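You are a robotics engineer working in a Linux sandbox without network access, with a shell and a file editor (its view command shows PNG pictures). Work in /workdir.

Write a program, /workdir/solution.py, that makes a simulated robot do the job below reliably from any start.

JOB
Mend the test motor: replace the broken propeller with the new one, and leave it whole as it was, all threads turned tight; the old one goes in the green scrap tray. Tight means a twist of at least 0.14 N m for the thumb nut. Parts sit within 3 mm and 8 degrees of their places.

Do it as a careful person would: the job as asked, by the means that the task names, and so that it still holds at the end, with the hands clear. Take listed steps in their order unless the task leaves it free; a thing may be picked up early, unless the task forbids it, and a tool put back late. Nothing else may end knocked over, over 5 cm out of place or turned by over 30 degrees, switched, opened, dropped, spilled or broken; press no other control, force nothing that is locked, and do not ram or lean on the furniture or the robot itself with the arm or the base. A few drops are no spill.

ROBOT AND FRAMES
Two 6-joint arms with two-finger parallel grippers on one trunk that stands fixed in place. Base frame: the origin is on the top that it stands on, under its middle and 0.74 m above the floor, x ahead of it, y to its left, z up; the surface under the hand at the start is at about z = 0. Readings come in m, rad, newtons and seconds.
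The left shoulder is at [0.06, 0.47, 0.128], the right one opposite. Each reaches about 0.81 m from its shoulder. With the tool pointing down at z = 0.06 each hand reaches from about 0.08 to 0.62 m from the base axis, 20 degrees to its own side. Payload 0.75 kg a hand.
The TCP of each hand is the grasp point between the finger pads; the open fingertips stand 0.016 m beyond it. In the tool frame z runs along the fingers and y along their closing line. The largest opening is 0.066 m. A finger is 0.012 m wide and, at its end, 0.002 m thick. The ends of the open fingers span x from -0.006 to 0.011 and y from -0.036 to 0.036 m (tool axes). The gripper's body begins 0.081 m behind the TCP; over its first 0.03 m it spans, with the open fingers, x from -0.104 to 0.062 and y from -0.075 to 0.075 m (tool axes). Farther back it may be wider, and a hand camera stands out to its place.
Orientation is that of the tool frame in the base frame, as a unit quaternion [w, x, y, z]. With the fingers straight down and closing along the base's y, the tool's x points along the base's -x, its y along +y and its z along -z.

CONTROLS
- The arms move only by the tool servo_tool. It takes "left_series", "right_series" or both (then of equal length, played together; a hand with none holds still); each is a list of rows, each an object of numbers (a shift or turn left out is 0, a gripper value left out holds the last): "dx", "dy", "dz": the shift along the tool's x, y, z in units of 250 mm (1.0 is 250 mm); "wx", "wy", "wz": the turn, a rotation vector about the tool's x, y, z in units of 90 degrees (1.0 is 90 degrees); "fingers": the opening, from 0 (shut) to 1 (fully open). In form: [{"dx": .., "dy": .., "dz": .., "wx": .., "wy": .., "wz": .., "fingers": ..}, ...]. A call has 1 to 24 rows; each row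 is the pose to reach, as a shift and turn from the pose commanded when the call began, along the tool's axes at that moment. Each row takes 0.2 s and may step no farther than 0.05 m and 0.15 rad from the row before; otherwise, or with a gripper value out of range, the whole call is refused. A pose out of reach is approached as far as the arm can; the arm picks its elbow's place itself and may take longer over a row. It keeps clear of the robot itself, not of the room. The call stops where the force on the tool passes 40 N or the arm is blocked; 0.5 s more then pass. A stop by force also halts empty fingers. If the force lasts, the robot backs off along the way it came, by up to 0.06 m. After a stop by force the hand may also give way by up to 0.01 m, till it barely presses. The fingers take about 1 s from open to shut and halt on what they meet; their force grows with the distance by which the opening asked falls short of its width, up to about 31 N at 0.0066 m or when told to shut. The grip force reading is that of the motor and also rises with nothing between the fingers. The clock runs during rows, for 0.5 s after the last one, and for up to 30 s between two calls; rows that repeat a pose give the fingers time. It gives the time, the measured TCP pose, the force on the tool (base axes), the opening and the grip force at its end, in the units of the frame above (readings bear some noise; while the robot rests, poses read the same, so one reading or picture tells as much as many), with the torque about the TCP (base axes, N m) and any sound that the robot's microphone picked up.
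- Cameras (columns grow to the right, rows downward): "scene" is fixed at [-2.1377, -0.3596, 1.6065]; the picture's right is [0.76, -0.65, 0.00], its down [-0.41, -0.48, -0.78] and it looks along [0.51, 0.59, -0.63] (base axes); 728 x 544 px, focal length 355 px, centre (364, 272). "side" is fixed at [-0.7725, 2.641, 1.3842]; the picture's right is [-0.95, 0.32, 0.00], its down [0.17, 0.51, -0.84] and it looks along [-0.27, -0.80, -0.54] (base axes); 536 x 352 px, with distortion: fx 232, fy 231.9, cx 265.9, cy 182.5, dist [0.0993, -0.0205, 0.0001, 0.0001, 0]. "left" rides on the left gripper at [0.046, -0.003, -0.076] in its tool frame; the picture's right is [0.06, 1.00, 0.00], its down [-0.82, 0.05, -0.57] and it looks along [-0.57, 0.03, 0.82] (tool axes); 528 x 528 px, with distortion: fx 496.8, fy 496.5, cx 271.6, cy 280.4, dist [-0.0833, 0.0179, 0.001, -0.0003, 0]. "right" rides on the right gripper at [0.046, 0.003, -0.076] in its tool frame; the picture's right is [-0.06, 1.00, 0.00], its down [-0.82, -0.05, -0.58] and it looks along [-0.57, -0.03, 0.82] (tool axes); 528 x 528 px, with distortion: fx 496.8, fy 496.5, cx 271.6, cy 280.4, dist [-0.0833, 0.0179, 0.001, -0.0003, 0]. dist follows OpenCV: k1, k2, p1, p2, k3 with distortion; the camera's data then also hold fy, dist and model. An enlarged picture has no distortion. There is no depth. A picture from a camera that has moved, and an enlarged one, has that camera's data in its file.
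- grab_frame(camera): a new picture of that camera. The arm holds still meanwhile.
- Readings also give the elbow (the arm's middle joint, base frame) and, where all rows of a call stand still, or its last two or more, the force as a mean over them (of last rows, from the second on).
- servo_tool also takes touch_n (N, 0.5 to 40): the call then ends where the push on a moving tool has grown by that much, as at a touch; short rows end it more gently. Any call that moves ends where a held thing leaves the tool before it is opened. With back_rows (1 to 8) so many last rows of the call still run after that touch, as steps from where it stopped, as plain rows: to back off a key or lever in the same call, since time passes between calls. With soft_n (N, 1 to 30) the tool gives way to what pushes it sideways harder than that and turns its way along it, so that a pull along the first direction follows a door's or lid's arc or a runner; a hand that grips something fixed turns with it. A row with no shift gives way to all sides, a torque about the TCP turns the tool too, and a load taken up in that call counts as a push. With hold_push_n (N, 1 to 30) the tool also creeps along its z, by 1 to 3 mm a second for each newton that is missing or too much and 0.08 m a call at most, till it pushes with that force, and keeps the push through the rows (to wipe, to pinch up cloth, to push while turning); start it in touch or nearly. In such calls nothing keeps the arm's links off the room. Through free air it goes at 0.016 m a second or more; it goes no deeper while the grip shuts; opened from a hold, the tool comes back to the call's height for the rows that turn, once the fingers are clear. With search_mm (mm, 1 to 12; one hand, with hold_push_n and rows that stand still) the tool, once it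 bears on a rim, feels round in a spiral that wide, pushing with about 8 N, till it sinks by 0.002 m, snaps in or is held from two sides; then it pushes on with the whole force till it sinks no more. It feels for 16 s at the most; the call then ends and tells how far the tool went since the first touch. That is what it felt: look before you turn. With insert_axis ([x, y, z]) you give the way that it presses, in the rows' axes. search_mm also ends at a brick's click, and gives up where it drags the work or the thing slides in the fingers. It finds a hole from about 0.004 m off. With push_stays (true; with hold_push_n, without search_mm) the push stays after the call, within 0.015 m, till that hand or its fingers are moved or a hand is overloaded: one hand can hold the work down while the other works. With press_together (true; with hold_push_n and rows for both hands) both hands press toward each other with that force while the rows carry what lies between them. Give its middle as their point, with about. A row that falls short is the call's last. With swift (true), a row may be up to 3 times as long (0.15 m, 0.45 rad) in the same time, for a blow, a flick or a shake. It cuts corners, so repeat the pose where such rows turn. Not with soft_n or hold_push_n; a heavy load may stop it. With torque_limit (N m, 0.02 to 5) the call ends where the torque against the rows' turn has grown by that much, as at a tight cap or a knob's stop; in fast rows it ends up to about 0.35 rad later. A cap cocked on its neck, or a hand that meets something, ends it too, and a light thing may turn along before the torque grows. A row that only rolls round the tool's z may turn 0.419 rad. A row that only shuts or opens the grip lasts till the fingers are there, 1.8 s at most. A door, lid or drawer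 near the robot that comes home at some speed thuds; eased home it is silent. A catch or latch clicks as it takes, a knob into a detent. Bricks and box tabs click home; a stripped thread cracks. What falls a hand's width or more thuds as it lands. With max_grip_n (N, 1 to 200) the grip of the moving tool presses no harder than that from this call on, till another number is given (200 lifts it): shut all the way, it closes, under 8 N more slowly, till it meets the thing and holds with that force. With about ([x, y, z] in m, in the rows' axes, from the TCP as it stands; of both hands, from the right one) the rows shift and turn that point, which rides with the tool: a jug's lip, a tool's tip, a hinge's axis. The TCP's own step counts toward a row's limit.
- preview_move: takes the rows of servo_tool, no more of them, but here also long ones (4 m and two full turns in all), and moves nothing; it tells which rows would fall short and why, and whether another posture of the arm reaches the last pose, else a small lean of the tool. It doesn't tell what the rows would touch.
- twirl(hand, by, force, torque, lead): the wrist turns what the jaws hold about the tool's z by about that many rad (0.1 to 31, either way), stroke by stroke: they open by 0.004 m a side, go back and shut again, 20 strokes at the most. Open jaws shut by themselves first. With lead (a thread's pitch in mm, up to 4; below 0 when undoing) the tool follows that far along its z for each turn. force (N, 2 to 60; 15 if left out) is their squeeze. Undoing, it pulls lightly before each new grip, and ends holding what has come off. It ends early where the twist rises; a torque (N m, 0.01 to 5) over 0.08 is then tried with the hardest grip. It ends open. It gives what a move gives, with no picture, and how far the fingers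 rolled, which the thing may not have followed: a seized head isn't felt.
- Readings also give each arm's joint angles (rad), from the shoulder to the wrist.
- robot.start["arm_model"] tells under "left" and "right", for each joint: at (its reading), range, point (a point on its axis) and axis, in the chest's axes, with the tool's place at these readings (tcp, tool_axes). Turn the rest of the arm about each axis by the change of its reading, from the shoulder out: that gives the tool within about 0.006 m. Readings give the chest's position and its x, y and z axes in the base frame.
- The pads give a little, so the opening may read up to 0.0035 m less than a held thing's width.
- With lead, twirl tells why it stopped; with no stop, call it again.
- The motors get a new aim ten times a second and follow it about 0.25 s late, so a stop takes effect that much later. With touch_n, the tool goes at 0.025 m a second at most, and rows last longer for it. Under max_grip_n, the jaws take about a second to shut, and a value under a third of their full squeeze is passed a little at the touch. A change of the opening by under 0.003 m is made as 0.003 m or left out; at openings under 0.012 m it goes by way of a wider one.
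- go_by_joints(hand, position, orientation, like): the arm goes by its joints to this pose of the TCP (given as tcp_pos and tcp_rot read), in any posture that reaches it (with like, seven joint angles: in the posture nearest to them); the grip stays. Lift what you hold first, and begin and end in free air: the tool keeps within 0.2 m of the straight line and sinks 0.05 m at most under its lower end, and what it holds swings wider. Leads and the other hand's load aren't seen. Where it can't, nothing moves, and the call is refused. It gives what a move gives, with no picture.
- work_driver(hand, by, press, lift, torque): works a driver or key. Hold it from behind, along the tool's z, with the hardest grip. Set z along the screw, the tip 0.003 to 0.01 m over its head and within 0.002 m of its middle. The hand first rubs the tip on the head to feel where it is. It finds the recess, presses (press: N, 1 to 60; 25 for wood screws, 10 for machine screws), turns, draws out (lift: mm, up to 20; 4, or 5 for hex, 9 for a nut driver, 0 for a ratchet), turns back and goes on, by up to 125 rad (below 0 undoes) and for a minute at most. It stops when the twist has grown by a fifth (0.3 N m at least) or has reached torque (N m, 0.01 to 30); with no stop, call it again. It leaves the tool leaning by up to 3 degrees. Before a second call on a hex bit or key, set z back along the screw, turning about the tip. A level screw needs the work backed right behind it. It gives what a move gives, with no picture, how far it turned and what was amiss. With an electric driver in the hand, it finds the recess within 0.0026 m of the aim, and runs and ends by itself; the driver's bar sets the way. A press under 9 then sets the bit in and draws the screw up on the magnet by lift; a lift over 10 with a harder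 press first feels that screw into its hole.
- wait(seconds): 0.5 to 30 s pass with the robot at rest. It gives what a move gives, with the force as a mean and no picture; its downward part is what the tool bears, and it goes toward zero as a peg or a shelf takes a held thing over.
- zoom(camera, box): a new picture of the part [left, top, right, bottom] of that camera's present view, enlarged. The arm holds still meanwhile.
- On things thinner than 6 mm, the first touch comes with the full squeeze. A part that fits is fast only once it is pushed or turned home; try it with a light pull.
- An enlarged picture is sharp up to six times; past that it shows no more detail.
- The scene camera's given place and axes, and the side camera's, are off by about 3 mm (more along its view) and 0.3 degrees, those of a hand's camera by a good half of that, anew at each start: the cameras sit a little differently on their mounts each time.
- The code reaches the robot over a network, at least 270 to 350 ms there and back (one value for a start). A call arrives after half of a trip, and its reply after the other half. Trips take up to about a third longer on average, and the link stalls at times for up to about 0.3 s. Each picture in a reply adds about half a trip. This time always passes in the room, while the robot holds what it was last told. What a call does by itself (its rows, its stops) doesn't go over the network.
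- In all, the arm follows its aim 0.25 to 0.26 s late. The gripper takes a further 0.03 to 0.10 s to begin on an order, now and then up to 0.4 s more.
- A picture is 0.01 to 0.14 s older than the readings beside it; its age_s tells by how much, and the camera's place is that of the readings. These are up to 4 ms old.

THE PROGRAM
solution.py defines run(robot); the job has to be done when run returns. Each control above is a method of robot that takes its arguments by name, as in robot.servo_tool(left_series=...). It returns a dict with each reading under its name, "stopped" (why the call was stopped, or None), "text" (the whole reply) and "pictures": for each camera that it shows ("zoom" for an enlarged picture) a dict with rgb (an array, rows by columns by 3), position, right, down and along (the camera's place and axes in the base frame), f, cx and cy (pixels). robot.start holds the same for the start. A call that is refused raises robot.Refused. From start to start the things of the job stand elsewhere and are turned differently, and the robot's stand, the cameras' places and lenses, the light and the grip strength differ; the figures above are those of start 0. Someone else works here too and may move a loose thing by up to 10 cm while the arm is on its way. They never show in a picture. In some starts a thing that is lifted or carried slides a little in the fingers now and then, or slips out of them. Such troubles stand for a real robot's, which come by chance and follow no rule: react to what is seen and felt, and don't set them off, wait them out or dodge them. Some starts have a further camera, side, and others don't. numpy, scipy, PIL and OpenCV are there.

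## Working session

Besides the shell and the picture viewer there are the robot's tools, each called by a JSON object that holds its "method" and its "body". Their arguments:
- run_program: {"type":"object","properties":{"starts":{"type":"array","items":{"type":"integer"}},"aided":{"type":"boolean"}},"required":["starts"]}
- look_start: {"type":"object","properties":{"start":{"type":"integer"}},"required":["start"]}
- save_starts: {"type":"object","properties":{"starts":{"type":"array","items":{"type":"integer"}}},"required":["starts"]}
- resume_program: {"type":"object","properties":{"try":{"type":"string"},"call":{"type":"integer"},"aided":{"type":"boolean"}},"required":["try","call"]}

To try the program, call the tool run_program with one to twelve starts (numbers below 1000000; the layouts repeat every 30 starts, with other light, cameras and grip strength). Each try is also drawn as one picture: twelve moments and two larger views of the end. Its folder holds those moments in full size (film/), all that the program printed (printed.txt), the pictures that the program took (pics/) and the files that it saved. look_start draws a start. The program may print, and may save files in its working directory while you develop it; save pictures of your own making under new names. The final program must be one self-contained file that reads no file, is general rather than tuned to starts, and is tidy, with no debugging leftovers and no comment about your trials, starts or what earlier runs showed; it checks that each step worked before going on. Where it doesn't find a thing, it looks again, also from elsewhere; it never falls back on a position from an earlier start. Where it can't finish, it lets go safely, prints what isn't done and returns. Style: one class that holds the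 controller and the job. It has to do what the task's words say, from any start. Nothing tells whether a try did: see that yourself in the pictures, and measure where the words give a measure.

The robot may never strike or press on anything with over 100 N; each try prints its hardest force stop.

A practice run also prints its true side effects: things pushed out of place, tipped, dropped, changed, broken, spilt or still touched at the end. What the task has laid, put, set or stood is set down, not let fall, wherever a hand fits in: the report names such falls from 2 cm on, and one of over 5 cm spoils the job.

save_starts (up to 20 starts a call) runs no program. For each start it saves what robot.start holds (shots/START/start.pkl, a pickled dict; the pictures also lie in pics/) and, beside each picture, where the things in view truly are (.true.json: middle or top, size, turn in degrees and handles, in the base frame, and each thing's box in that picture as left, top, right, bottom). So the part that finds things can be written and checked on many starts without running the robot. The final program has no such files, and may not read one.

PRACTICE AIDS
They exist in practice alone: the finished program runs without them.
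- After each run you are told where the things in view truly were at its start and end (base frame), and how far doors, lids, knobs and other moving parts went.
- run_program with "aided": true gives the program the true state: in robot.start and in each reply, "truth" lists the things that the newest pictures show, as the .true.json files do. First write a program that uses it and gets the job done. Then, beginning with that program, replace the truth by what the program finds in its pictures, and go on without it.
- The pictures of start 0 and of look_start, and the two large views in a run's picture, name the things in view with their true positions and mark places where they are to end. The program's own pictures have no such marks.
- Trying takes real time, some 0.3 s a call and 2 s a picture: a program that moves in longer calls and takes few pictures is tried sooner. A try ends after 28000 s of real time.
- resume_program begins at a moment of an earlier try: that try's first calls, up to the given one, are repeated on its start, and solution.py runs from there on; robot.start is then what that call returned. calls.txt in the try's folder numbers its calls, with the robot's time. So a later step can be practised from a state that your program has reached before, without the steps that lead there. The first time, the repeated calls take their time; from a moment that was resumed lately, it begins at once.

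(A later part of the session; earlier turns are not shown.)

```bash
cd /workdir; cat src/00_head.py src/10_arm.py
```

```text
"""Replace the broken propeller of the test motor.

The stack on the shaft is, from below: drive plate, propeller, washer, thumb
nut, spinner cone. The right hand takes it apart and builds it up again; the
left hand carries the old propeller to the scrap tray.

The arms' readings are off by millimetres and degrees, so every fine step is
guided by the hand's camera: an edge model of the test stand gives the hand's
true pose, and edge models of the parts give their places on the bench and in
the fingers. A pose is a pair (position, rotation matrix). Positions are in the
base frame, anchored at the stand.
"""
import cv2
import numpy as np
from scipy.spatial.transform import Rotation

UP = np.array([0.0, 0.0, 1.0])
DOWN = np.diag([-1.0, 1.0, -1.0])           # fingers down, closing along y
OTHER = {"right": "left", "left": "right"}
SIDE = {"right": 1, "left": -1}             # the left arm is the mirror image of the right one
HOME = {"right": np.array([0.28, -0.25, 0.25]), "left": np.array([0.22, 0.32, 0.27])}
MEET = np.array([0.28, 0, 0.31])            # where one hand passes a part to the other
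JOINTS = [0, 1, 3, 4, 5, 6]                 # the six live joints of the readings
PLAY = np.array([4.5, 9, 7, 1.5, 2, 5]) * 1e-3   # rad by which friction makes a joint trail
UPPER_ARM, WALL = 0.3, 0.55                 # a wall runs this far to the right of the test stand
SWING = 1.31                                # a shoulder turned farther inward brings the arm to the mast
ELBOW = 0.33                                # a straighter elbow makes the hand's height unsteady
WRIST, REACH = 0.2, 0.62                    # from the wrist to the TCP, and at the most to the shoulder
AHEAD = np.array([0.39, -0.04, 0])          # where the search for the test stand begins
FULL_GAP = 0.066
TIP = 0.016                                 # fingertips beyond the TCP

# The camera on the right hand (the left one is its mirror image) and the
# outline of the open fingers, in the tool frame.
CAMERA_AT = np.array([0.0464, 0.0028, -0.0755])
CAMERA_AXES = np.array([[-0.0598, 0.9982, 0.0], [-0.8167, -0.0489, -0.575], [-0.5739, -0.0344, 0.8182]])
FINGER_LINES = np.array([
    [8.5, -32.8, 16, -2.0, -32.8, 16], [-1.4, -33, 16, -7.7, -33, -20], [8.65, -35, 16, 11.1, -50, -4],
    [8.5, 32.5, 16, -2.0, 32.5, 16], [-2.1, 33, 16, -7.8, 33, -20], [8.65, 35, 16, 10.95, 50, -4],
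]).reshape(6, 2, 3) * 1e-3

# The stand, about the foot of its shaft: (half x, half y, bottom, top, bevel).
BASE = (0.0552, 0.0703, 0.0017, 0.018, 0.0025)
FLANGE = (0.028, 0.028, 0.0603, 0.0639, 0.0008)
BELL_R, BELL_LOW, BELL_HIGH = 0.021, 0.0722, 0.096
PLATE_R, PLATE_LOW, PLATE_HIGH = 0.0211, 0.108, 0.113
SHAFT_R, SHAFT_TOP = 0.004, 0.157
CONE_SEAT, CONE_BORE = 0.129, 0.0195        # the cone's bore begins this far above its foot
CONE_MOUTH = 0.0175                         # the radius of its hollow
CONE_Z = np.array([0, 6, 11, 17, 23, 29, 35, 40, 45, 48, 51]) * 1e-3
CONE_R = np.array([21, 21.05, 21, 20.7, 19.9, 18.2, 15.8, 13.3, 10, 7.3, 3.8]) * 1e-3

GREY, PLAIN, ORANGE, RED, BLUE, YELLOW = range(6)   # channels for edges; PLAIN is grey without light lettering
DISC = cv2.getStructuringElement(cv2.MORPH_ELLIPSE, (11, 11))

# The parts. A part's frame stands in the middle of its foot; a propeller's blades lie along its x.
RADIUS = {"cone": 0.021, "nut": 0.0132, "washer": 0.0129, "old": 0.0119, "new": 0.0119}
HEIGHT = {"cone": 0.052, "nut": 0.012, "washer": 0.007, "old": 0.012, "new": 0.012}
SEAT = {"cone": CONE_SEAT, "nut": 0.132, "washer": 0.125, "old": PLATE_HIGH, "new": PLATE_HIGH}
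CHANNEL = {"cone": RED, "nut": YELLOW, "washer": BLUE, "old": ORANGE, "new": ORANGE}
TITLE = {"cone": "spinner cone", "nut": "thumb nut", "washer": "washer",
         "old": "broken propeller", "new": "new propeller"}
PROPELLERS, RINGS = ("old", "new"), ("nut", "washer")
TWIN = {"old": "new", "new": "old"}
# A part on its side: its tilt, and the point to grip it at, along its axis and over the bench.
LYING = {"cone": (2.06, 0.01, 0.026), "nut": (1.57, 0.0075, 0.0132), "washer": (1.57, 0.0035, 0.0129),
         "old": (1.57, 0.006, 0.0119), "new": (1.57, 0.006, 0.0119)}
BORE_R, BLADE, NECK, NECK_R = 0.0044, 0.115, 0.003, 0.0085
BLADE_ROOT = np.array([                     # along a blade: radius, half width, height of the upper edge
    [16, 23, 30, 37, 44, 51, 58, 65],
    [7, 8.2, 9.3, 10, 10.5, 11, 11.3, 11.1],
    [10.3, 10.4, 10.4, 9.8, 9.1, 8.3, 7.9, 7.7],
]) * 1e-3
PEG_LEVEL = 0.024                           # the new propeller's foot on its block
UNKNOWN = 0.036                             # the height that is assumed for things on the bench
BEHIND, FARTHEST = 0.12, 0.15               # the foot of a leaning leaflet is between these, behind the shaft
LEAFLET = np.array([[0.7 * z, y, z] for y in np.arange(-0.3, 0.33, 0.02) for z in np.arange(0, 0.27, 0.02)])
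TRAY = np.array([0.28, 0.11, 0.035])

GRIP = (np.array([0.0025, 0, 0.0182]), DOWN)    # a part in the fingers: the tips end just above its foot
NUT_GRIP = (np.array([0, 0, 0.0195]), DOWN)     # the nut on the axis that the wrist rolls about
BLADE_GRIP = (np.array([-0.05, 0, 0.011]), DOWN)    # a propeller by its blade, where the other hand has the hub
LEANS = (0, -0.3, 0.3, -0.6, 0.6)           # rad by which the hand may lean to get at a part
SHOVE = (np.array([0, 0.034, -0.018]), np.eye(3))   # the hand's way for pushing over a part that stands on edge
CARRY, CLEAR = 0.22, 0.184                  # TCP heights for carrying: as wished, and the least over the shaft
AIMS = np.array([[-0.6, 0], [-2.2, 0], [0.3, 1.5], [0.3, -1.5]]) * 1e-3     # where a bore is tried on the shaft's tip
PITCH, THREAD = 0.00125, 0.008              # of the nut: its lead, and its way from loose to home
TWIST = 0.2                                 # N m with which the nut is tightened
SWEEP = 2.8                                 # the wrist rolls this far to either side

# The map of the bench: the x and y of its cells.
CELL = 0.0015
BENCH = np.stack(np.meshgrid(np.arange(-0.02, 0.62, CELL), np.arange(-0.62, 0.5, CELL), indexing="ij"), -1)


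def turn(vector):
    return Rotation.from_rotvec(vector).as_matrix()


def turn_of(matrix):
    return Rotation.from_matrix(matrix).as_rotvec()


def unit(v):
    return v / (np.linalg.norm(v, axis=-1, keepdims=True) + 1e-12)


def square_up(matrix):
    u, _, vt = np.linalg.svd(np.asarray(matrix, float))
    return u @ vt


def upright(yaw):
    """Fingers straight down, turned by yaw about the vertical."""
    return turn(UP * yaw) @ DOWN


def yaw_of(hand, axes):
    """The hand's turn about the vertical, in the range through which its wrist rolls."""
    return SIDE[hand] * ((SIDE[hand] * np.arctan2(-axes[0, 1], axes[1, 1]) + 2.3) % (2 * np.pi) - 2.3)


def raised(pose, by):
    return pose[0] + UP * by, pose[1]


def chain(a, b):
    return a[0] + a[1] @ b[0], a[1] @ b[1]


def invert(a):
    return -a[1].T @ a[0], a[1].T


def turned_over(name, pose):
    return chain(pose, (UP * HEIGHT[name], DOWN))


def on_its_side(pose):
    return abs(pose[1][2, 2]) < 0.8


def drawn_back(pose, by):
    return pose[0] - by * pose[1][:, 2], pose[1]


def nudge(pose, step, pivot):
    """The pose shifted by step[:3] and turned by step[3:] about the pivot."""
    r = turn(step[3:])
    return r @ (pose[0] - pivot) + pivot + step[:3], r @ pose[1]


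def gap_between(a, b):
    """The shift and turn that lead from pose a to pose b."""
    return np.r_[b[0] - a[0], turn_of(b[1] @ a[1].T)]


def ring(radius, z, n=24):
    a = np.arange(n) * 2 * np.pi / n
    return np.c_[radius * np.cos(a), radius * np.sin(a), np.full(n, z)]


def corners(hx, hy, low, high):
    return np.array([[a * hx, b * hy, z] for a in (-1, 1) for b in (-1, 1) for z in (low, high)])


class MotorRepair:
    """The controller of both arms and the job itself."""

    def __init__(self, robot):
        self.robot = robot
        self.mishaps = (RuntimeError, ValueError, cv2.error, robot.Refused)
        self.now = dict(robot.start)
        self.chest = np.array(self.now["chest position"], float)
        self.model = self.now["arm_model"]
        self.play, self.given_mount, self.mount = {}, {}, {}
        self.error, self.doubt, self.rest = {}, {}, {}
        for hand, side in SIDE.items():
            self.play[hand] = np.zeros(6)
            self.given_mount[hand] = chain(invert(self.read_pose(hand)),
                                           self.camera_pose(self.now["pictures"][hand]))
            axes = CAMERA_AXES * np.outer([side, 1, 1], [1, side, 1])
            self.mount[hand] = (CAMERA_AT * [1, side, 1], square_up(axes.T))
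            # The error of the readings: six joint offsets and a shift, and what these leave over.
            self.error[hand] = np.zeros(9)
            self.doubt[hand] = np.diag([0.01, 0.01, 0.012, 0.05, 0.05, 0.05, 0.004, 0.004, 0.004]) ** 2
            self.rest[hand] = np.zeros(6)
        self.stand, self.heading = None, np.eye(3)  # the pose of the test stand
        self.wall = -np.inf
        self.on_shaft = ["old", "washer", "nut", "cone"]
        self.astray = 0.0                           # how far the propeller there is turned out of its place
        self.held = {"right": None, "left": None}   # the part in each hand
        self.grip = {}                              # its pose in the tool frame
        self.place = {}                             # where each loose thing was last
        self.taken = np.zeros(BENCH.shape[:2], bool)
        self.calibrated = set()                     # the hands whose camera mount is measured
        self.left_anchored = False                  # whether the left hand has seen the stand
        self.misses = 0                             # how often in a row the fingers have missed a part
        self.snapped = False                        # whether the cone's catch has been heard

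    # ------------------------------------------------------------------ kinematics

    def forward(self, hand, q):
        """The TCP's pose at these joint angles, and its Jacobian."""
        m = self.model[hand]
        rot, shift, axes, points = np.eye(3), self.chest, [], []
        for angle, j in zip(q, JOINTS):
            axis, point = unit(np.array(m["axis"][j])), np.array(m["point"][j])
            axes.append(rot @ axis)
            points.append(rot @ point + shift)
            step = cv2.Rodrigues(axis * (angle - m["at"][j]))[0]
            shift, rot = shift + rot @ (point - step @ point), rot @ step
        tcp = rot @ m["tcp"] + shift
        jacobian = np.vstack([np.cross(axes, tcp - np.array(points)).T, np.array(axes).T])
        return (tcp, rot @ square_up(np.array(m["tool_axes"]).T)), jacobian

    def inverse(self, hand, pose, q, swing=np.pi / 2, elbow=0.1):
        """The joint angles near q for a pose, and by how much they miss it. Where reach is short, the hand leans."""
        weight = np.array([1, 1, 1, 0.06, 0.06, 0.06])
        low, high = (np.array(self.model[hand]["range"])[JOINTS] + [0.03, -0.03]).T
        high[0], low[2] = swing, elbow
        for _ in range(30):
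            reached, jacobian = self.forward(hand, q)
            miss, jacobian = gap_between(reached, pose) * weight, jacobian * weight[:, None]
            step = np.linalg.solve(jacobian.T @ jacobian + 1e-6 * np.eye(6), jacobian.T @ miss)
            jacobian *= ~((q <= low) & (step < 0) | (q >= high) & (step > 0))
            step = np.linalg.solve(jacobian.T @ jacobian + 1e-6 * np.eye(6), jacobian.T @ miss)
            q, before = np.clip(q + step / max(1, np.abs(step).max() / 0.3), low, high), q
            if np.abs(q - before).max() < 5e-5:
                break
        return q, np.linalg.norm(miss)

    def read_joints(self, hand):
        return np.array(self.now[hand + "_joint angles"], float)[JOINTS]

    def read_pose(self, hand):
        """The pose as read; the joints give its turn more finely than the quaternion does."""
        return np.array(self.now[hand + "_tcp_pos"], float), self.forward(hand, self.read_joints(hand))[0][1]

    def joints(self, hand):
        return self.inverse(hand, self.read_pose(hand), self.read_joints(hand))[0]

    def gap(self, hand):
        return self.now[hand + "_finger_gap"]

    def error_basis(self, hand, q):
        return np.c_[self.forward(hand, q)[1], np.eye(6)[:, :3]]

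    def corrected(self, hand, pose, q):
        """Where the hand truly is when it reads this pose."""
        return nudge(pose, self.error_basis(hand, q) @ self.error[hand] + self.rest[hand], pose[0])

    def pose(self, hand):
        return self.corrected(hand, self.read_pose(hand), self.read_joints(hand))

    def pose_doubt(self, hand):
        """The covariance of the gap between the believed pose and one that is measured."""
        basis = self.error_basis(hand, self.read_joints(hand))
        return basis @ self.doubt[hand] @ basis.T + np.diag([0.0015] * 3 + [0.006] * 3) ** 2

    def learn_error(self, hand, read, true):
        """Take in one measurement of the true pose (a Kalman step)."""
        basis, seen = self.error_basis(hand, self.read_joints(hand)), gap_between(read, true)
        doubt = self.doubt[hand]
        gain = doubt @ basis.T @ np.linalg.inv(self.pose_doubt(hand))
        self.error[hand] = self.error[hand] + gain @ (seen - basis @ self.error[hand])
        self.doubt[hand] = doubt - gain @ basis @ doubt + np.diag([0.001] * 6 + [0.0005] * 3) ** 2
        self.rest[hand] = seen - basis @ self.error[hand]

    def joints_for(self, hand, pose, q):
        """The joint readings at which the hand truly has this pose, and by how much it is out of reach."""
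        for _ in range(2):
            error = self.error_basis(hand, q) @ self.error[hand] + self.rest[hand]
            q, miss = self.inverse(hand, nudge(pose, -error, pose[0]), q, SWING, ELBOW)
        elbow = self.model[hand]["point"][1][1] + UPPER_ARM * np.sin(q[0]) * np.sin(q[1])
        return q, max(miss, self.wall + 0.048 - elbow)

    def reaches(self, hand, pose, slack=1e-4):
        wrist = pose[0] - WRIST * pose[1][:, 2] - self.chest - self.model[hand]["point"][1]
        if np.arctan2(abs(wrist[1]), wrist[0]) > SWING + 0.03 or np.linalg.norm(wrist) > REACH:
            return False
        q = self.read_joints(hand)
        q[5] += SIDE[hand] * (yaw_of(hand, self.pose(hand)[1]) - yaw_of(hand, pose[1]))
        return self.joints_for(hand, pose, q)[1] < slack

    # ---------------------------------------------------------------------- motion

    def call(self, name, **arguments):
        reply = getattr(self.robot, name)(**arguments)
        self.now.update(reply)
        self.snapped |= "heard: snap" in reply["text"]
        return reply

    @staticmethod
    def row(pose):
        shift, spin = pose[0] / 0.25, turn_of(pose[1]) / (np.pi / 2)
        return dict(zip(("dx", "dy", "dz", "wx", "wy", "wz"), map(float, np.r_[shift, spin])))

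    def follow(self, hand, path, gap=None, **options):
        """Run through joint angles, leading each joint by the play that its friction takes up."""
        q, play = self.joints(hand), self.play[hand]
        begin, rows = invert(self.forward(hand, q + play)[0]), []
        for goal in path:
            share = np.clip(np.abs(goal - q) / (0.15 * PLAY) - 0.4, 0, 1)
            play, q = play + (np.sign(goal - q) * PLAY - play) * share, goal
            rows.append(self.row(chain(begin, self.forward(hand, q + play)[0])))
        if gap is not None:
            rows = [dict(row, fingers=float(np.clip(gap / FULL_GAP, 0, 1))) for row in rows]
        stopped = self.call("servo_tool", **{hand + "_series": rows}, **options)["stopped"]
        self.play[hand] = np.zeros(6) if stopped else play
        return stopped

    def line(self, hand, poses, speed):
        """Joint angles, one set a row, along straight lines through the true poses."""
        q, here, path = self.joints(hand), self.pose(hand), []
        slack = self.joints_for(hand, here, q)[1] + 0.01
        for there in poses:
            step = gap_between(here, there)
            count = int(max(np.linalg.norm(step[:3]) / (0.2 * speed), np.linalg.norm(step[3:]) / 0.12)) + 1
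            for k in range(1, count + 1):
                q, miss = self.joints_for(hand, nudge(here, step * k / count, here[0]), q)
                if miss > (slack if k < count else slack - 0.006):
                    raise RuntimeError(f"the {hand} hand cannot reach {np.round(there[0], 3)}")
                path.append(q)
            here = there
        return path

    def move(self, hand, *poses, speed=0.14, gap=None):
        """Go through free air."""
        for ways in (poses, poses[-1:]):
            path = self.line(hand, ways, speed)
            for first in range(0, len(path), 24):
                stopped = self.follow(hand, path[first:first + 24], gap)
                if stopped:
                    raise RuntimeError(f"the {hand} hand was stopped on its way ({stopped})")
            if np.linalg.norm(self.pose(hand)[0] - poses[-1][0]) < 0.013:
                return
        raise RuntimeError(f"the {hand} hand fell short of {np.round(poses[-1][0], 3)}")

    def highest(self, hand, place, axes):
        """The pose at this place, or as little below it as is within reach and clear of the stand; else None."""
        near = self.stand is None or np.hypot(*(place - self.stand)[:2]) < 0.145
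        for z in np.arange(place[2], CLEAR if near else 0.1, -0.005):
            if self.reaches(hand, (np.r_[place[:2], z], axes), 0.0015):
                return np.r_[place[:2], z], axes
        return None

    def rise(self, hand):
        """Go straight up, to the carrying height or as near to it as the arm reaches."""
        place, axes = self.pose(hand)
        pose = self.highest(hand, np.r_[place[:2], CARRY], upright(yaw_of(hand, axes)))
        if pose and pose[0][2] > place[2] + 0.01:
            self.move(hand, pose, speed=0.06)

    def retire(self, hand):
        if np.hypot(*(self.pose(hand)[0] - HOME[hand])[:2]) > 0.05:
            self.fly(hand, (HOME[hand], DOWN))

    def travel(self, hand, goal, gap=None):
        """Take the other hand out of the way and go to a pose."""
        self.retire(OTHER[hand])
        self.fly(hand, goal, gap)

    def fly(self, hand, goal, gap=None):
        """Go to a pose by way of the carrying height, swerving outward where the shoulder is too near."""
        here, ways = self.pose(hand), []
        yaw, swing = yaw_of(hand, here[1]), yaw_of(hand, goal[1]) - yaw_of(hand, here[1])
        for share in np.linspace(0, 1, int(np.hypot(*(goal[0] - here[0])[:2]) / 0.06) + 3):
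            x, y, z = here[0] + (goal[0] - here[0]) * share
            poses = (self.highest(hand, np.array([x + out, y, max(z, CARRY)]), upright(yaw + swing * share))
                     for out in (0, 0.03, 0.06, 0.1))
            way = next(filter(None, poses), None)
            if way and (share > 0 or way[0][2] > here[0][2] + 0.004):
                ways.append(way)
        self.move(hand, *ways, goal, gap=gap)

    def bend(self, hand, step):
        """The joint angles after a small step in x, y and yaw that the wrist makes alone: it has little friction."""
        q = self.joints(hand)
        return q + np.r_[0, 0, 0, np.linalg.solve(self.forward(hand, q)[1][[0, 1, 5], 3:], step)]

    def settle(self, hand, pose, sideways=0.001, upward=0.0015, lean=0.035, tries=8):
        """Work the hand up to a pose close by. The wrist does the fine part, with the elbow for the height."""
        for attempt in range(tries + 1):
            if self.now[hand + "_contact_force"][2] > 8:    # the fingertips bear on something
                pose = raised(pose, max(self.pose(hand)[0][2] + 0.002 - pose[0][2], 0))
            miss = gap_between(self.pose(hand), pose)
            tilted = np.hypot(*miss[3:5]) > lean
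            if np.hypot(*miss[:2]) < sideways and abs(miss[2]) < upward and abs(miss[5]) < 0.02 and not tilted:
                return True
            if attempt == tries:
                return False
            miss[2] *= abs(miss[2]) > upward
            if tilted or np.hypot(*miss[:2]) > 0.004 or abs(miss[2]) > 0.008:
                path = self.line(hand, [(self.pose(hand)[0] + miss[:3], pose[1])], 0.05)
            elif not miss[2]:
                path = [self.bend(hand, 0.8 * miss[[0, 1, 5]])]
            else:
                q = self.joints(hand)
                q[2:] += 0.7 * np.linalg.solve(self.forward(hand, q)[1][[0, 1, 2, 5], 2:], miss[[0, 1, 2, 5]])
                path = [q]
            self.follow(hand, path + path[-1:])

    def shift(self, hand, steps, **options):
        """Rows along the base's axes from the pose commanded last, for moves in touch."""
        axes = self.read_pose(hand)[1]
        rows = [self.row((axes.T @ step, np.eye(3))) for step in steps]
        before = self.joints(hand)
        reply = self.call("servo_tool", **{hand + "_series": rows}, **options)
        moved = self.joints(hand) - before
        self.play[hand] = np.where(np.abs(moved) > 0.004, np.sign(moved) * PLAY, self.play[hand])
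        if reply["stopped"]:
            self.play[hand] = np.zeros(6)
        return reply["stopped"]

    def set_gap(self, hand, gap, **options):
        row = {"fingers": float(np.clip(gap / FULL_GAP, 0, 1))}
        self.call("servo_tool", **{hand + "_series": [row, row]}, **options)
        return self.gap(hand)
```

```bash
cd /workdir; cat src/20_see.py src/30_parts.py
```

```text
    # --------------------------------------------------------------------- cameras

    @staticmethod
    def camera_pose(picture):
        axes = np.array([picture["right"], picture["down"], picture["along"]], float)
        return np.array(picture["position"], float), square_up(axes.T)

    def look(self, hand):
        """A new picture, with the camera's believed pose and the channels that edges are sought in."""
        view = dict(self.robot.grab_frame(camera=hand)["pictures"][hand])
        self.prepare(view, hand)
        if hand not in self.calibrated and self.gap(hand) > FULL_GAP - 0.0005:
            self.calibrate_mount(view)
        return view

    def prepare(self, view, hand):
        rgb = cv2.GaussianBlur(view["rgb"].astype(np.float32), (0, 0), 0.7)
        pale = rgb[::4, ::4].reshape(-1, 3) + 1
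        pale = pale[pale.min(1) > 0.6 * pale.max(1)]
        rgb *= 160 / np.median(pale[pale.sum(1) >= np.percentile(pale.sum(1), 60)], 0)   # the bench becomes grey
        r, g, b = np.moveaxis(rgb, 2, 0)
        view["smooth"] = rgb
        grey = (r + g + b) / 3
        view["channels"] = np.dstack([grey, cv2.morphologyEx(grey, cv2.MORPH_OPEN, DISC), r - b, r - g,
                                      60 * np.log((b + 6) / (r + 6)), 70 * np.log((g + 6) / (b + 6))])
        view["hand"], view["gap"] = hand, self.gap(hand)
        view["read"] = chain(self.camera_pose(view), invert(self.given_mount[hand]))
        view["pose"] = chain(self.corrected(hand, view["read"], self.read_joints(hand)), self.mount[hand])
        view["cover"] = self.hand_cover(view)
        return view

    @staticmethod
    def project(view, camera, points):
        """Pixels of points that are given in the same frame as the camera's pose."""
        p = (np.asarray(points) - camera[0]) @ camera[1]
        x, y = (p[..., i] / np.maximum(p[..., 2], 1e-3) for i in (0, 1))
        k1, k2, p1, p2, k3 = view.get("dist", np.zeros(5))
        r2 = np.minimum(x * x + y * y, 1.5)
        gain = 1 + r2 * (k1 + r2 * (k2 + r2 * k3))
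        x, y = x * gain + 2 * p1 * x * y + p2 * (r2 + 2 * x * x), y * gain + p1 * (r2 + 2 * y * y) + 2 * p2 * x * y
        return np.stack([view["f"] * x + view["cx"], view.get("fy", view["f"]) * y + view["cy"]], -1) - 0.5

    @staticmethod
    def on_level(view, pixels, z):
        """Where the sight lines through these pixels meet the level z."""
        lens = np.array([[view["f"], 0, view["cx"]], [0, view.get("fy", view["f"]), view["cy"]], [0, 0, 1]])
        flat = cv2.undistortPoints(np.reshape(pixels, (-1, 1, 2)) + 0.5, lens,
                                   np.array(view.get("dist", np.zeros(5)), float)).reshape(-1, 2)
        place, axes = view["pose"]
        rays = np.c_[flat, np.ones(len(flat))] @ axes.T
        return place + rays * ((z - place[2]) / np.minimum(rays[:, 2:], -0.05))

    def paint(self, mask, view, camera, points, value, grow):
        """Fill the outline of a convex body, widened by some pixels."""
        pixels = np.clip(self.project(view, camera, points), -3000, 3000)
        hull = cv2.convexHull(np.round(pixels).astype(np.int32))
        cv2.fillConvexPoly(mask, hull, value)
        cv2.polylines(mask, [hull], True, value, 2 * grow + 1)

    def hand_cover(self, view, grow=5):
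        """A mask that is 9 where the fingers, and what they hold, are in the picture."""
        hand, mask = view["hand"], np.zeros(view["rgb"].shape[:2], np.uint8)
        outline = np.array([[9, 0, 16], [-2.2, 0, 16], [-13, 0, -55], [9, 2, 16], [14, 50, -38], [-5, 50, -60]]) * 1e-3
        for side in (-1, 1):
            points = (outline + [0, view["gap"] / 2, 0]) * [1, side, 1]
            self.paint(mask, view, self.mount[hand], points, 9, grow)
        if self.held[hand]:
            for points in self.hulls(self.held[hand]):
                self.paint(mask, view, chain(invert(self.grip[hand]), self.mount[hand]), points, 9, grow + 3)
        return mask

    # ----------------------------------------------------------------- edge fitting

    @staticmethod
    def edge(points, along, rising, channel, layer):
        """Rows of an edge model: a point, the edge's way, the way in which the channel rises, and its layer."""
        n = len(points)
        return np.c_[points, np.broadcast_to(along, (n, 3)), np.broadcast_to(rising, (n, 3)),
                     np.full(n, channel), np.broadcast_to(layer, n)]

    def arc(self, eye, radius, z, rising, channel, layer, far=False, share=0.85, count=16):
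        """The half of a level circle that faces the eye (or the far half); rising is (outward, upward)."""
        half = np.arccos(min(0.95, radius / np.hypot(*eye[:2])))
        middle, half = np.arctan2(eye[1], eye[0]) + far * np.pi, (np.pi - half if far else half)
        a = middle + np.linspace(-half, half, count) * share
        out = np.c_[np.cos(a), np.sin(a), 0 * a]
        return self.edge(out * radius + UP * z, np.cross(UP, out), out * rising[0] + UP * rising[1], channel, layer)

    def flanks(self, eye, radii, heights, sign, channel, layer, count=20):
        """The outline of a turned body; with sign 1 the channel is higher on the body."""
        z = np.linspace(heights[0], heights[-1], count + 2)[1:-1]
        r, slope = np.interp(z, heights, radii), np.interp(z, heights, np.gradient(radii, heights))
        cosine = (r + slope * (eye[2] - z)) / np.hypot(*eye[:2])
        rows = []
        for side in (-1, 1):
            a = np.arctan2(eye[1], eye[0]) + side * np.arccos(np.clip(cosine, -1, 1))
            out = np.c_[np.cos(a), np.sin(a), 0 * a]
            points, normal = out * r[:, None] + z[:, None] * UP, out - slope[:, None] * UP
            rows.append(self.edge(points, unit(np.cross(normal, points - eye)), -sign * normal, channel,
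                                  np.where(np.abs(cosine) < 0.98, layer, -1)))
        return np.vstack(rows)

    def find_edges(self, view, camera, edges, cover, reach):
        """For each model point: is it in sight, the edge found across it, the way across, and its weight."""
        pixels = self.project(view, camera, edges[:, :3])
        along = unit(self.project(view, camera, edges[:, :3] + 1e-4 * edges[:, 3:6]) - pixels)
        rising = self.project(view, camera, edges[:, :3] + 1e-4 * edges[:, 6:9]) - pixels
        across = along[:, ::-1] * [-1, 1]
        across *= np.where((across * rising).sum(1) < 0, -1, 1)[:, None]
        size = np.array(cover.shape[::-1])
        u, v = np.clip(np.round(pixels).astype(int), 0, size - 1).T
        seen = ((pixels > 4) & (pixels < size - 4)).all(1) & (cover[v, u] <= edges[:, 10])
        steps, index = np.arange(-reach - 1.5, reach + 1.6, 0.5), np.arange(len(edges))
        profile = np.zeros((len(edges), len(steps)), np.float32)
        for channel in np.unique(edges[:, 9]).astype(int):
            own, image = edges[:, 9] == channel, np.ascontiguousarray(view["channels"][..., channel])
            for aside in (-2, -1, 0, 1, 2):
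                at = ((pixels + aside * along)[own, None] + steps[:, None] * across[own, None]).astype(np.float32)
                profile[own] += cv2.remap(image, at[..., 0], at[..., 1], cv2.INTER_LINEAR,
                                          borderMode=cv2.BORDER_REPLICATE) / 5
        slope, steps = profile[:, 2:] - profile[:, :-2], steps[1:-1]
        peak = (slope[:, 1:-1] >= slope[:, :-2]) & (slope[:, 1:-1] > slope[:, 2:])
        best = np.argmax(np.where(peak, slope[:, 1:-1] * np.exp(-0.5 * (steps[1:-1] / reach) ** 2), -1), 1)
        a, b, c = (slope[index, best + i] for i in range(3))
        offset = steps[best + 1] + 0.25 * np.clip((a - c) / np.minimum(a - 2 * b + c, -1e-6), -2, 2)
        weight = np.where(seen & peak[index, best] & (b > 2), np.minimum(b / 10, 1), 0)
        return seen, pixels + offset[:, None] * across, across, weight

    def fit(self, view, camera, model, pivot, spread, reaches, slack=0.4):
        """Fit the camera's pose in a body's frame to the picture.

        model(camera) gives the body's edges and the mask of what covers them; spread is the
        doubt of the first guess, as shifts and turns about the pivot, and slack that of the model,
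        in pixels. Returns the pose, the number of edge points that agree with it, and the number in sight.
        """
        step, prior = np.zeros(6), np.diag((0.4 / np.asarray(spread)) ** 2)
        for reach in reaches:
            here = nudge(camera, step, pivot)
            edges, cover = model(here)
            seen, found, across, weight = self.find_edges(view, here, edges, cover, reach)

            def misses(trial):
                return ((self.project(view, nudge(camera, trial, pivot), edges[:, :3]) - found) * across).sum(1)

            miss = misses(step)
            jacobian = np.array([(misses(step + d) - miss) / 1e-5 for d in np.eye(6) * 1e-5]).T
            for _ in range(5):
                w = weight / (1 + (miss / max(slack, reach / 5)) ** 2)
                step = step - np.linalg.solve(jacobian.T @ (w[:, None] * jacobian) + prior,
                                              jacobian.T @ (w * miss) + prior @ step)
                miss = misses(step)
        view["fit"] = (found - 0 * across, seen, weight, miss, cover, self.project(view, nudge(camera, step, pivot), edges[:, :3]))  # DEV
        return nudge(camera, step, pivot), int(((weight > 0) & (np.abs(miss) < 3 * slack)).sum()), int(seen.sum())

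    def calibrate_mount(self, view):
        """Find how the camera sits on its hand, from the open fingers in its picture."""
        rows = []
        for k, (a, b) in enumerate(FINGER_LINES):
            share = np.linspace(*[(0.15, 0.85, 8), (0.08, 0.8, 14), (0.08, 0.6, 14)][k % 3])[:, None]
            rising = [1, 0, 1] if k % 3 == 2 else [0, -np.sign(a[1]), 0]
            rows.append(self.edge(a + share * (b - a), unit(b - a), rising, GREY, 0))
        hand, model = view["hand"], (np.vstack(rows), np.zeros(view["rgb"].shape[:2], np.uint8))
        mount, good, _ = self.fit(view, self.mount[hand], lambda _: model, self.mount[hand][0],
                                  [0.002, 0.002, 0.003] + [0.003] * 3, (18, 12, 8, 4, 2.5))
        if good >= 58:
            self.mount[hand] = mount
            self.calibrated.add(hand)
            self.prepare(view, hand)
        print('   mount', hand, good, np.round(mount[0] * 1000, 2))  # DEV

    # ------------------------------------------------------------------- the stand

    def slab_edges(self, eye, slab, sign, layer, count):
        """The outline of a bevelled slab; a side that is seen at a grazing angle gives no clean edge."""
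        rows = []
        for k in range(4):
            out = turn(UP * k * np.pi / 2)[:, 0]
            depth, width, (low, high, bevel) = slab[k % 2], slab[1 - k % 2], slab[2:]
            slant = (eye @ out - depth) / (eye[2] - high)
            centre = np.array([depth - bevel, low + bevel if slant > 0 else high - bevel])
            normal = unit(centre - [eye @ out, eye[2]])[::-1] * [-1, 1]
            rim = centre + bevel * normal
            along = np.cross(UP, out)
            points = rim[0] * out + rim[1] * UP + np.linspace(-1, 1, count)[:, None] * (width - 0.004) * along
            channel, grazing = (PLAIN, -0.02 < slant < 0.45) if slab is BASE else (GREY, False)
            rising = sign * (normal[0] * out + normal[1] * UP)
            rows.append(self.edge(points, along, rising, channel, -1 if grazing else layer))
        return np.vstack(rows)

    def stand_model(self, view, camera):
        eye, cover = camera[0], np.zeros(view["rgb"].shape[:2], np.uint8)
        edges = [self.slab_edges(eye, BASE, 1, 0, 28), self.slab_edges(eye, FLANGE, -1, 1, 14),
                 self.arc(eye, BELL_R, BELL_LOW, (0, -1), ORANGE, 2),
                 self.arc(eye, BELL_R, BELL_HIGH, (0, 1), ORANGE, 2),
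                 self.arc(eye, PLATE_R, PLATE_LOW, (0, -1), ORANGE, 3)]
        bodies = [(corners(0.028, 0.028, 0.06, 0.064), 1), (corners(0.016, 0.016, 0.018, 0.06), 1),
                  (np.vstack([ring(BELL_R, 0.064), ring(BELL_R, BELL_HIGH)]), 2),
                  (corners(0.008, 0.005, 0.06, 0.09) + [0.034, 0, 0], 2),
                  (np.vstack([ring(PLATE_R, PLATE_LOW), ring(PLATE_R, PLATE_HIGH)]), 3),
                  (corners(0.008, 0.008, 0.05, 0.072) - [0.026, 0, 0], 4)]
        if self.on_shaft:
            bodies.append((corners(0.012, BLADE, 0.114, 0.124) @ turn(UP * -self.astray), 4))
        if "cone" in self.on_shaft:
            edges += [self.arc(eye, CONE_R[0], CONE_SEAT, (0, 1), RED, 5),
                      self.flanks(eye, CONE_R, CONE_Z + CONE_SEAT, 1, RED, 5)]
            bodies.append((np.vstack([ring(r, z + CONE_SEAT) for r, z in zip(CONE_R, CONE_Z)]), 5))
        for points, layer in bodies:
            self.paint(cover, view, camera, points, layer, 3)
        return np.vstack(edges), np.maximum(cover, view["cover"])

    def stand_hulls(self):
        """Convex bodies that together enclose the stand and what is on its shaft."""
        bodies = [corners(*BASE[:4]), corners(0.036, 0.03, 0.018, 0.075),
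                  corners(0.014, 0.008, 0.06, 0.09) + [0.036, 0, 0],
                  np.vstack([ring(0.022, 0.06), ring(0.022, 0.115), ring(0.014, 0.145), ring(SHAFT_R, SHAFT_TOP)])]
        if self.on_shaft:
            bodies.append(corners(0.014, BLADE, 0.113, 0.125) @ turn(UP * -self.astray))
        if "cone" in self.on_shaft:
            bodies.append(self.hulls("cone")[0] + UP * CONE_SEAT)
        return bodies

    def fit_stand(self, view, camera, spread, reaches):
        return self.fit(view, camera, lambda here: self.stand_model(view, here), UP * 0.12,
                        [spread[0]] * 3 + [spread[1]] * 3, reaches)

    def search_stand(self, view, camera):
        """Fit the stand from a rough guess, by trying several leans about its base."""
        best = (None, 0, 1)
        for lean in [(0, 0)] + [(a, b) for a in (-0.07, 0, 0.07) for b in (-0.07, 0, 0.07) if a or b]:
            guess = nudge(camera, np.r_[0, 0, 0, lean, 0], UP * 0.02)
            fitted = self.fit_stand(view, guess, (0.02, 0.1), (24, 16, 10, 6, 4, 2.5))
            best = max(best, fitted, key=lambda f: f[1])
            if best[1] > 0.85 * best[2] and best[1] > 100:
                break
        return best

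    def seen_from_stand(self, view):
        """The camera's believed pose in the stand's frame."""
        return chain(invert((self.stand, self.heading)), view["pose"])

    def accept(self, view, camera):
        """Take in the camera's pose as fitted in the stand's frame.

        It corrects the hand's pose; a miss that is too large for the hand is the stand's.
        """
        hand = view["hand"]
        back, bound = invert(self.mount[hand]), 3.5 * np.sqrt(np.diag(self.pose_doubt(hand)))
        believed, (place, axes) = chain(view["pose"], back), chain(camera, back)
        spin = turn_of(believed[1] @ axes.T @ self.heading.T)[2]
        if abs(spin) > bound[5]:
< truncated lines 251-289 >
            return (g < 0.52 * r) & (b < 0.55 * r) & (r > 30)
        if name == "nut":
            return (b < 0.52 * g) & (g > 0.66 * r) & (g < 0.95 * r) & (r > 30)
        if name == "washer":
            return (b > 1.6 * r) & (b > 1.3 * g) & (b > 25)
        if name == "tray":
            return (g > 1.3 * r) & (g > 1.2 * b) & (g > 25)
        return (b < 0.74 * r) & (g > 0.6 * r) & (g < 0.92 * r) & (b > 0.5 * g) & (r > 35)

    @staticmethod
    def blobs(mask, least):
        """The pixels (column, row) of each connected patch of at least that size, the largest first."""
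        count, labels, stats, _ = cv2.connectedComponentsWithStats(mask.astype(np.uint8))
        order = [k for k in 1 + np.argsort(-stats[1:, 4]) if stats[k, 4] >= least]
        return [np.argwhere(labels == k)[:, ::-1].astype(float) for k in order]

    @staticmethod
    def hulls(name):
        """Convex bodies that together enclose a part."""
        if name == "cone":
            return [np.vstack([ring(r, z) for r, z in zip(CONE_R, CONE_Z)])]
        bodies = [np.vstack([ring(RADIUS[name], 0), ring(RADIUS[name], HEIGHT[name])])]
        if name in PROPELLERS:
            bodies += [corners(0.015, 0.011, 0.002, 0.01) + [x, 0, 0] for x in np.linspace(-0.1, 0.1, 9)]
        return bodies

    def part_edges(self, name, eye):
        channel, radius, top = CHANNEL[name], RADIUS[name], HEIGHT[name]
        out, below = ring(1, 0, 48), eye[2] < 0
        if name == "cone":
            mouth = self.edge(out[::2] * CONE_MOUTH, np.cross(UP, out[::2]), out[::2], RED, 0)
            return np.vstack([self.arc(eye, radius, 0, (-0.5, 1), RED, 0, far=below, count=24),
                              self.flanks(eye, CONE_R, CONE_Z, 1, RED, 0)] + [mouth] * int(unit(eye)[2] < -0.3))
        if name not in PROPELLERS:              # in a ratio of colours, blur draws the outline in a little
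            radius -= 0.001 * np.linalg.norm(eye)
        rim, wall = out[out @ eye < 2 * radius], out[out @ eye > 2 * radius]
        if name in PROPELLERS:                  # a hub shows only between its blades
            rim, wall = (a[np.abs(a[:, 0]) < 0.62] for a in (rim, wall))
        neck, (near, far) = NECK * (name == "nut"), (0, top) if below else (top, 0)
        inward, steep = UP * (0.3 if below else -0.3), abs(unit(eye - UP * top / 2)[2])
        circles = [(rim, radius, max(near, neck), inward - rim), (wall, radius, max(far, neck), -inward - wall)]
        if neck and steep < 0.45:               # from the side, the nut's neck stands out of its outline
            a, r, z, rising = circles.pop(0 if below else 1)
            beside = np.abs(a @ unit(np.cross(UP, eye))) * r > NECK_R
            circles += [(a[beside], r, z, rising[beside]), (a[::2], NECK_R, 0, rising[::2])]
        rows = [self.edge(a * r + UP * z, np.cross(UP, a), rising, channel, 0) for a, r, z, rising in circles]
        if steep > 0.3:                         # at a slant, the bore shows its dark wall instead of what lies behind
            a = out[::2]
            rows.append(self.edge(a * BORE_R + UP * near, np.cross(UP, a), a, channel if steep > 0.7 else GREY, 0))
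        if steep < 0.45:
            rows.append(self.flanks(eye, [radius] * 2, [neck, top], 1, channel, 0, count=5))
        for end, side in ((1, 1), (1, -1), (-1, 1), (-1, -1)) * (name in PROPELLERS):
            x, y, upper = BLADE_ROOT
            points = np.c_[end * x, end * side * y, np.where(side > 0, upper, 0.0012)]
            rows.append(self.edge(points, unit(np.gradient(points, axis=0)), [0, -end * side, 0], channel, 0))
        return np.vstack(rows)

    def rate_part(self, view, name, pose, doubt, cover=None):
        """A part's pose as fitted to the picture, with the numbers of edge points that agree and that are in sight.

        doubt is that of the guessed pose: sideways, in height and in its lean.
        """
        spread = np.r_[np.array(doubt)[[0, 0, 1, 2, 2]], 0.06 if name in PROPELLERS else 1e-4]
        cover = view["cover"] if cover is None else cover
        camera, pivot = chain(invert(pose), view["pose"]), UP * min(HEIGHT[name], 0.012)
        scale = 0.001 * view["f"] / np.linalg.norm(camera[0] - pivot)       # pixels to a millimetre
        reaches = np.maximum(np.array([6, 4] * (doubt[0] > 0.006) + [2.5, 1.8, 1.2, 0.8, 0.5]) * scale, 2.5)
        camera, good, seen = self.fit(view, camera, lambda here: (self.part_edges(name, here[0]), cover),
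                                      pivot, spread, reaches, slack=0.35 + 0.07 * scale)
        return chain(view["pose"], invert(camera)), good, seen

    def fit_part(self, view, name, pose, doubt, cover=None, share=0.6):
        """A part's pose as fitted to the picture, or None if it is not there."""
        pose, good, seen = self.rate_part(view, name, pose, doubt, cover)
        print('   fit_part', name, good, seen)  # DEV
        return pose if good >= 26 and good > share * seen else None

    def fit_grip(self, view):
        """Measure how the held part sits in the fingers; False if it is not clearly seen."""
        hand = view["hand"]
        name, tool = self.held[hand], chain(view["pose"], invert(self.mount[hand]))
        guess, none = chain(tool, self.grip[hand]), np.zeros_like(view["cover"])
        guesses = [guess]
        if name in RINGS:
            for blob in self.blobs(self.colour(view["smooth"], name), 5000)[:1]:
                middle = self.on_level(view, blob.mean(0), guess[0][2] + 0.7 * HEIGHT[name])[0]
                guesses.insert(0, (np.r_[middle[:2], guess[0][2]], guess[1]))
        guesses += [(guess[0] + tool[1][:, 0] * x, guess[1]) for x in (-0.003, 0.003, -0.006, 0.006)]
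        for guess in guesses:
            pose = self.fit_part(view, name, guess, (0.002, 0.002, 0.05), none, 0.75)
            if pose:
                self.grip[hand] = chain(invert(tool), pose)
                view["cover"] = self.hand_cover(view)
                return True
        return False

    def plan(self, view, z, cover=None):
        """The picture laid on the level z, cell by cell of the bench's map, and which cells are in sight."""
        place = view["pose"][0]
        if cover is None:
            cover = view["cover"].copy()
            for points in self.stand_hulls():
                self.paint(cover, view, self.seen_from_stand(view), points, 9, 6)
        u, v = np.moveaxis(self.project(view, view["pose"], np.dstack([BENCH, np.full(BENCH.shape[:2], z)])), 2, 0)
        u, v = u.astype(np.float32), v.astype(np.float32)
        seen = cv2.remap(cover, u, v, cv2.INTER_NEAREST, borderValue=9) == 0
        seen &= np.linalg.norm(BENCH - place[:2], axis=2) < 1.4 * (place[2] - z)
        return cv2.remap(view["smooth"], u, v, cv2.INTER_LINEAR) * seen[..., None], seen

    def map_bench(self, view):
        """Note which cells in sight are not bare bench."""
        if self.stand is None:
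            return
        bare, sight = True, True
        for z in (0.0, 0.02):
            rgb, seen = self.plan(view, z)
            bare, sight = bare & (rgb.min(2) > 0.78 * rgb.max(2)) & (rgb.max(2) > 58), sight & seen
        taken = cv2.morphologyEx((~bare & sight).astype(np.uint8), cv2.MORPH_OPEN, np.ones((4, 4))) > 0
        self.taken[sight] = taken[sight]

    def guesses(self, view, name, level):
        """Rough poses of what looks like that part, standing at that level."""
        if name not in PROPELLERS:
            rgb, _ = self.plan(view, level + min(0.8 * HEIGHT[name], 0.02), view["cover"])
            least = 0.25 * np.pi * (RADIUS[name] / CELL) ** 2
            patches = [BENCH[tuple(blob[:, ::-1].astype(int).T)] for blob in self.blobs(self.colour(rgb, name), least)]
            return [(np.r_[patch.mean(0), level], np.eye(3)) for patch in patches if len(patch) < 16 * least]
        rgb, _ = self.plan(view, level + HEIGHT[name], view["cover"])
        wood, orange = self.colour(rgb, name), rgb[..., 0] - rgb[..., 2]
        radius = np.hypot(*np.mgrid[-7:8, -7:8]) * CELL
        around = cv2.erode(orange * wood, ((radius > 0.0058) & (radius < 0.0095)).astype(np.uint8))
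        score, found = np.where(around > 15, around - cv2.blur(orange, (3, 3)), 0), []
        while score.max() > 5 and len(found) < 4:
            hub = BENCH[np.unravel_index(score.argmax(), score.shape)]
            away = (BENCH - hub) @ [1, 1j]
            near = wood & (np.abs(away) > 0.02) & (np.abs(away) < 0.09)
            across = np.abs((away[near] * np.exp(-1j * np.radians(np.arange(0, 180, 2)))[:, None]).imag)
            blades = away[near][across[((across < 0.009) @ orange[near]).argmax()] < 0.014]
            if len(blades) > 150:
                found.append((np.r_[hub, level], turn(UP * np.angle((blades ** 2).sum()) / 2)))
            score[np.abs(away) < 0.012] = 0
        return found

    @staticmethod
    def ways_to_lie(name, seat):
        """The poses in which a part may rest at a seat, each with its doubt; the first one is upright."""
        ways = [(seat, (0.005, 0.002, 0.002))]
        for heading in np.radians(np.arange(0, 360, 24)) if name not in PROPELLERS else ():
            axes = turn(UP * heading) @ turn([0, LYING[name][0], 0])
            foot = seat[0] + UP * RADIUS[name] - 0.42 * HEIGHT[name] * axes[:, 2]
            ways.append(((foot, axes), (0.008, 0.008, 0.1)))
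        for tilt in (-0.18, 0.18) if name in PROPELLERS else ():
            ways.append((chain(seat, (UP * 0.005, turn([0, tilt, 0]))), (0.005, 0.005, 0.05)))
        return ways

    def sample(self, view, points):
        """The picture's colours at a grid of points; black beyond its border."""
        u, v = np.moveaxis(self.project(view, view["pose"], points).astype(np.float32), 2, 0)
        return cv2.remap(view["smooth"], u, v, cv2.INTER_LINEAR)

    def shows_its_back(self, view, name, pose):
        """Whether a part lies upside down: the nut then shows the step of its neck, the propeller no red tips."""
        if name == "nut":
            eye = view["pose"][0] - pose[0]
            a, r = np.arctan2(eye[1], eye[0]) + np.linspace(-0.9, 0.9, 45), np.linspace(0.0062, 0.0112, 16)
            rays = pose[0] + UP * HEIGHT[name] + r[:, None, None] * np.c_[np.cos(a), np.sin(a), 0 * a]
            shade = np.log(self.sample(view, rays).mean(2) + 5).reshape(len(r), 5, -1).mean(2)
            steps = shade - np.vander(r, 3) @ np.polyfit(r, shade, 2)
            print('   step', np.median(np.ptp(steps, axis=0)).round(3))  # DEV
            return np.median(np.ptp(steps, axis=0)) > 0.075
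        blades = np.array([[[x, y, 0.006] for x in np.arange(-0.135, 0.136, 0.002)] for y in (-0.002, 0, 0.002)])
        rgb, out = self.sample(view, blades @ pose[1].T + pose[0]), np.abs(blades[..., 0])
        bare, red = self.colour(rgb, "new")[np.abs(out - 0.105) < 0.003], self.colour(rgb, "cone")[out > 0.08]
        if name == "new": print('   tips', bare.sum(), red.sum())  # DEV
        return name == "new" and bare.sum() >= 6 and red.sum() < 3

    def find_part(self, view, name, near):
        """The part that is nearest to a place on the bench, as fitted to the picture; None if it is not seen."""
        twin = self.place.get(TWIN.get(name), np.full(3, np.inf))
        level = near[2] if near[2] > 0.008 else 0
        for seat in sorted(self.guesses(view, name, level), key=lambda g: np.linalg.norm(g[0] - near)):
            if np.hypot(*(seat[0] - twin)[:2]) < 0.025 or seat[0][0] > self.stand[0] + FARTHEST:
                continue
            ways = self.ways_to_lie(name, seat)
            fits = [self.rate_part(view, name, *way) for way in ways]
            scores = [2 * good - seen - 10 * (k > 0) - 100 * (abs(pose[1][2, 2] - ways[k][0][1][2, 2]) > 0.35)
                      for k, (pose, good, seen) in enumerate(fits)]
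            best = np.argmax(scores)
            pose, good, seen = fits[best]
            if pose[1][2, 2] > 0.8 and self.shows_its_back(view, name, pose):
                pose, good, seen = self.rate_part(view, name, turned_over(name, ways[best][0]), ways[best][1])
            print('   find_part', name, good, seen, 'way', best, scores[0], max(scores[1:] + [-99]))  # DEV
            if good >= (max(36, 0.7 * seen) if best else max(26, 0.55 * seen)):
                return pose
        return None

    def find_blades(self, view, name):
        """The rough pose of a propeller whose hub does not show, as when it stands on edge; None if it is not seen."""
        wood = self.colour(self.plan(view, 0.012, view["cover"])[0], name)
        wood &= BENCH[..., 0] < self.stand[0] + BEHIND - 0.01
        wide = cv2.morphologyEx(wood.astype(np.uint8), cv2.MORPH_OPEN, np.ones((20, 20)))
        thin = cv2.dilate((wood & (cv2.dilate(wide, DISC) == 0)).astype(np.uint8), np.ones((3, 3)))
        for blob in self.blobs(thin, 300):
            middle, size, angle = cv2.minAreaRect(BENCH[tuple(blob[:, ::-1].astype(int).T)].astype(np.float32))
            pose = np.r_[middle, 0.012], turn(UP * np.radians(angle + 90 * (size[0] < size[1])))
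            twin = (self.place[TWIN[name]] - pose[0]) @ pose[1]
            print('   blades', pose[0] * 1000, size, angle)  # DEV
            if max(size) > 0.09 and min(size) < 0.045 and (np.abs(twin[:2]) > [BLADE, 0.025]).any():
                return pose[0], pose[1] @ turn([np.pi / 2, 0, 0])
        return None

    @staticmethod
    def find_box(cells, seen, size):
        """The pose of the rectangle of that size which best matches these cells of the map, and its score."""
        votes, best = (2.0 * cells - seen).astype(np.float32), (None, -np.inf)
        box = tuple(int(n) for n in size[::-1] / CELL)
        for angle in np.arange(-45, 46) if cells.sum() > 600 else ():
            spin = cv2.getRotationMatrix2D(tuple(np.argwhere(cells).mean(0)[::-1]), -float(angle), 1)
            sums = cv2.boxFilter(cv2.warpAffine(votes, spin, votes.shape[::-1]), -1, box, normalize=False,
                                 borderType=cv2.BORDER_CONSTANT)
            cell = cv2.invertAffineTransform(spin) @ np.r_[np.argwhere(sums > sums.max() - 10).mean(0)[::-1], 1]
            pose = np.r_[BENCH[0, 0] + cell[::-1] * CELL, 0], turn(UP * np.radians(angle))
            best = max(best, (pose, sums.max()), key=lambda b: b[1])
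        return best

    def find_tray(self, view):
        """The tray's pose as the green in sight gives it, and whether the picture pins it down."""
        rgb, seen = self.plan(view, TRAY[2])
        green = self.colour(rgb, "tray")
        pose, score = self.find_box(green, seen, TRAY[:2])
        if not pose:
            return None, False
        x, y = np.moveaxis(np.abs((BENCH - pose[0][:2]) @ pose[1][:2, :2]) - TRAY[:2] / 2, 2, 0)
        end = seen & ~green & (x > 0) & (x < 0.015) & (y < 0)
        print('   tray', np.round(pose[0], 4), np.degrees(turn_of(pose[1]))[2], score, green.sum(), end.sum())  # DEV
        return pose, score > max(2000, 0.8 * green.sum()) and end.sum() > 250
```

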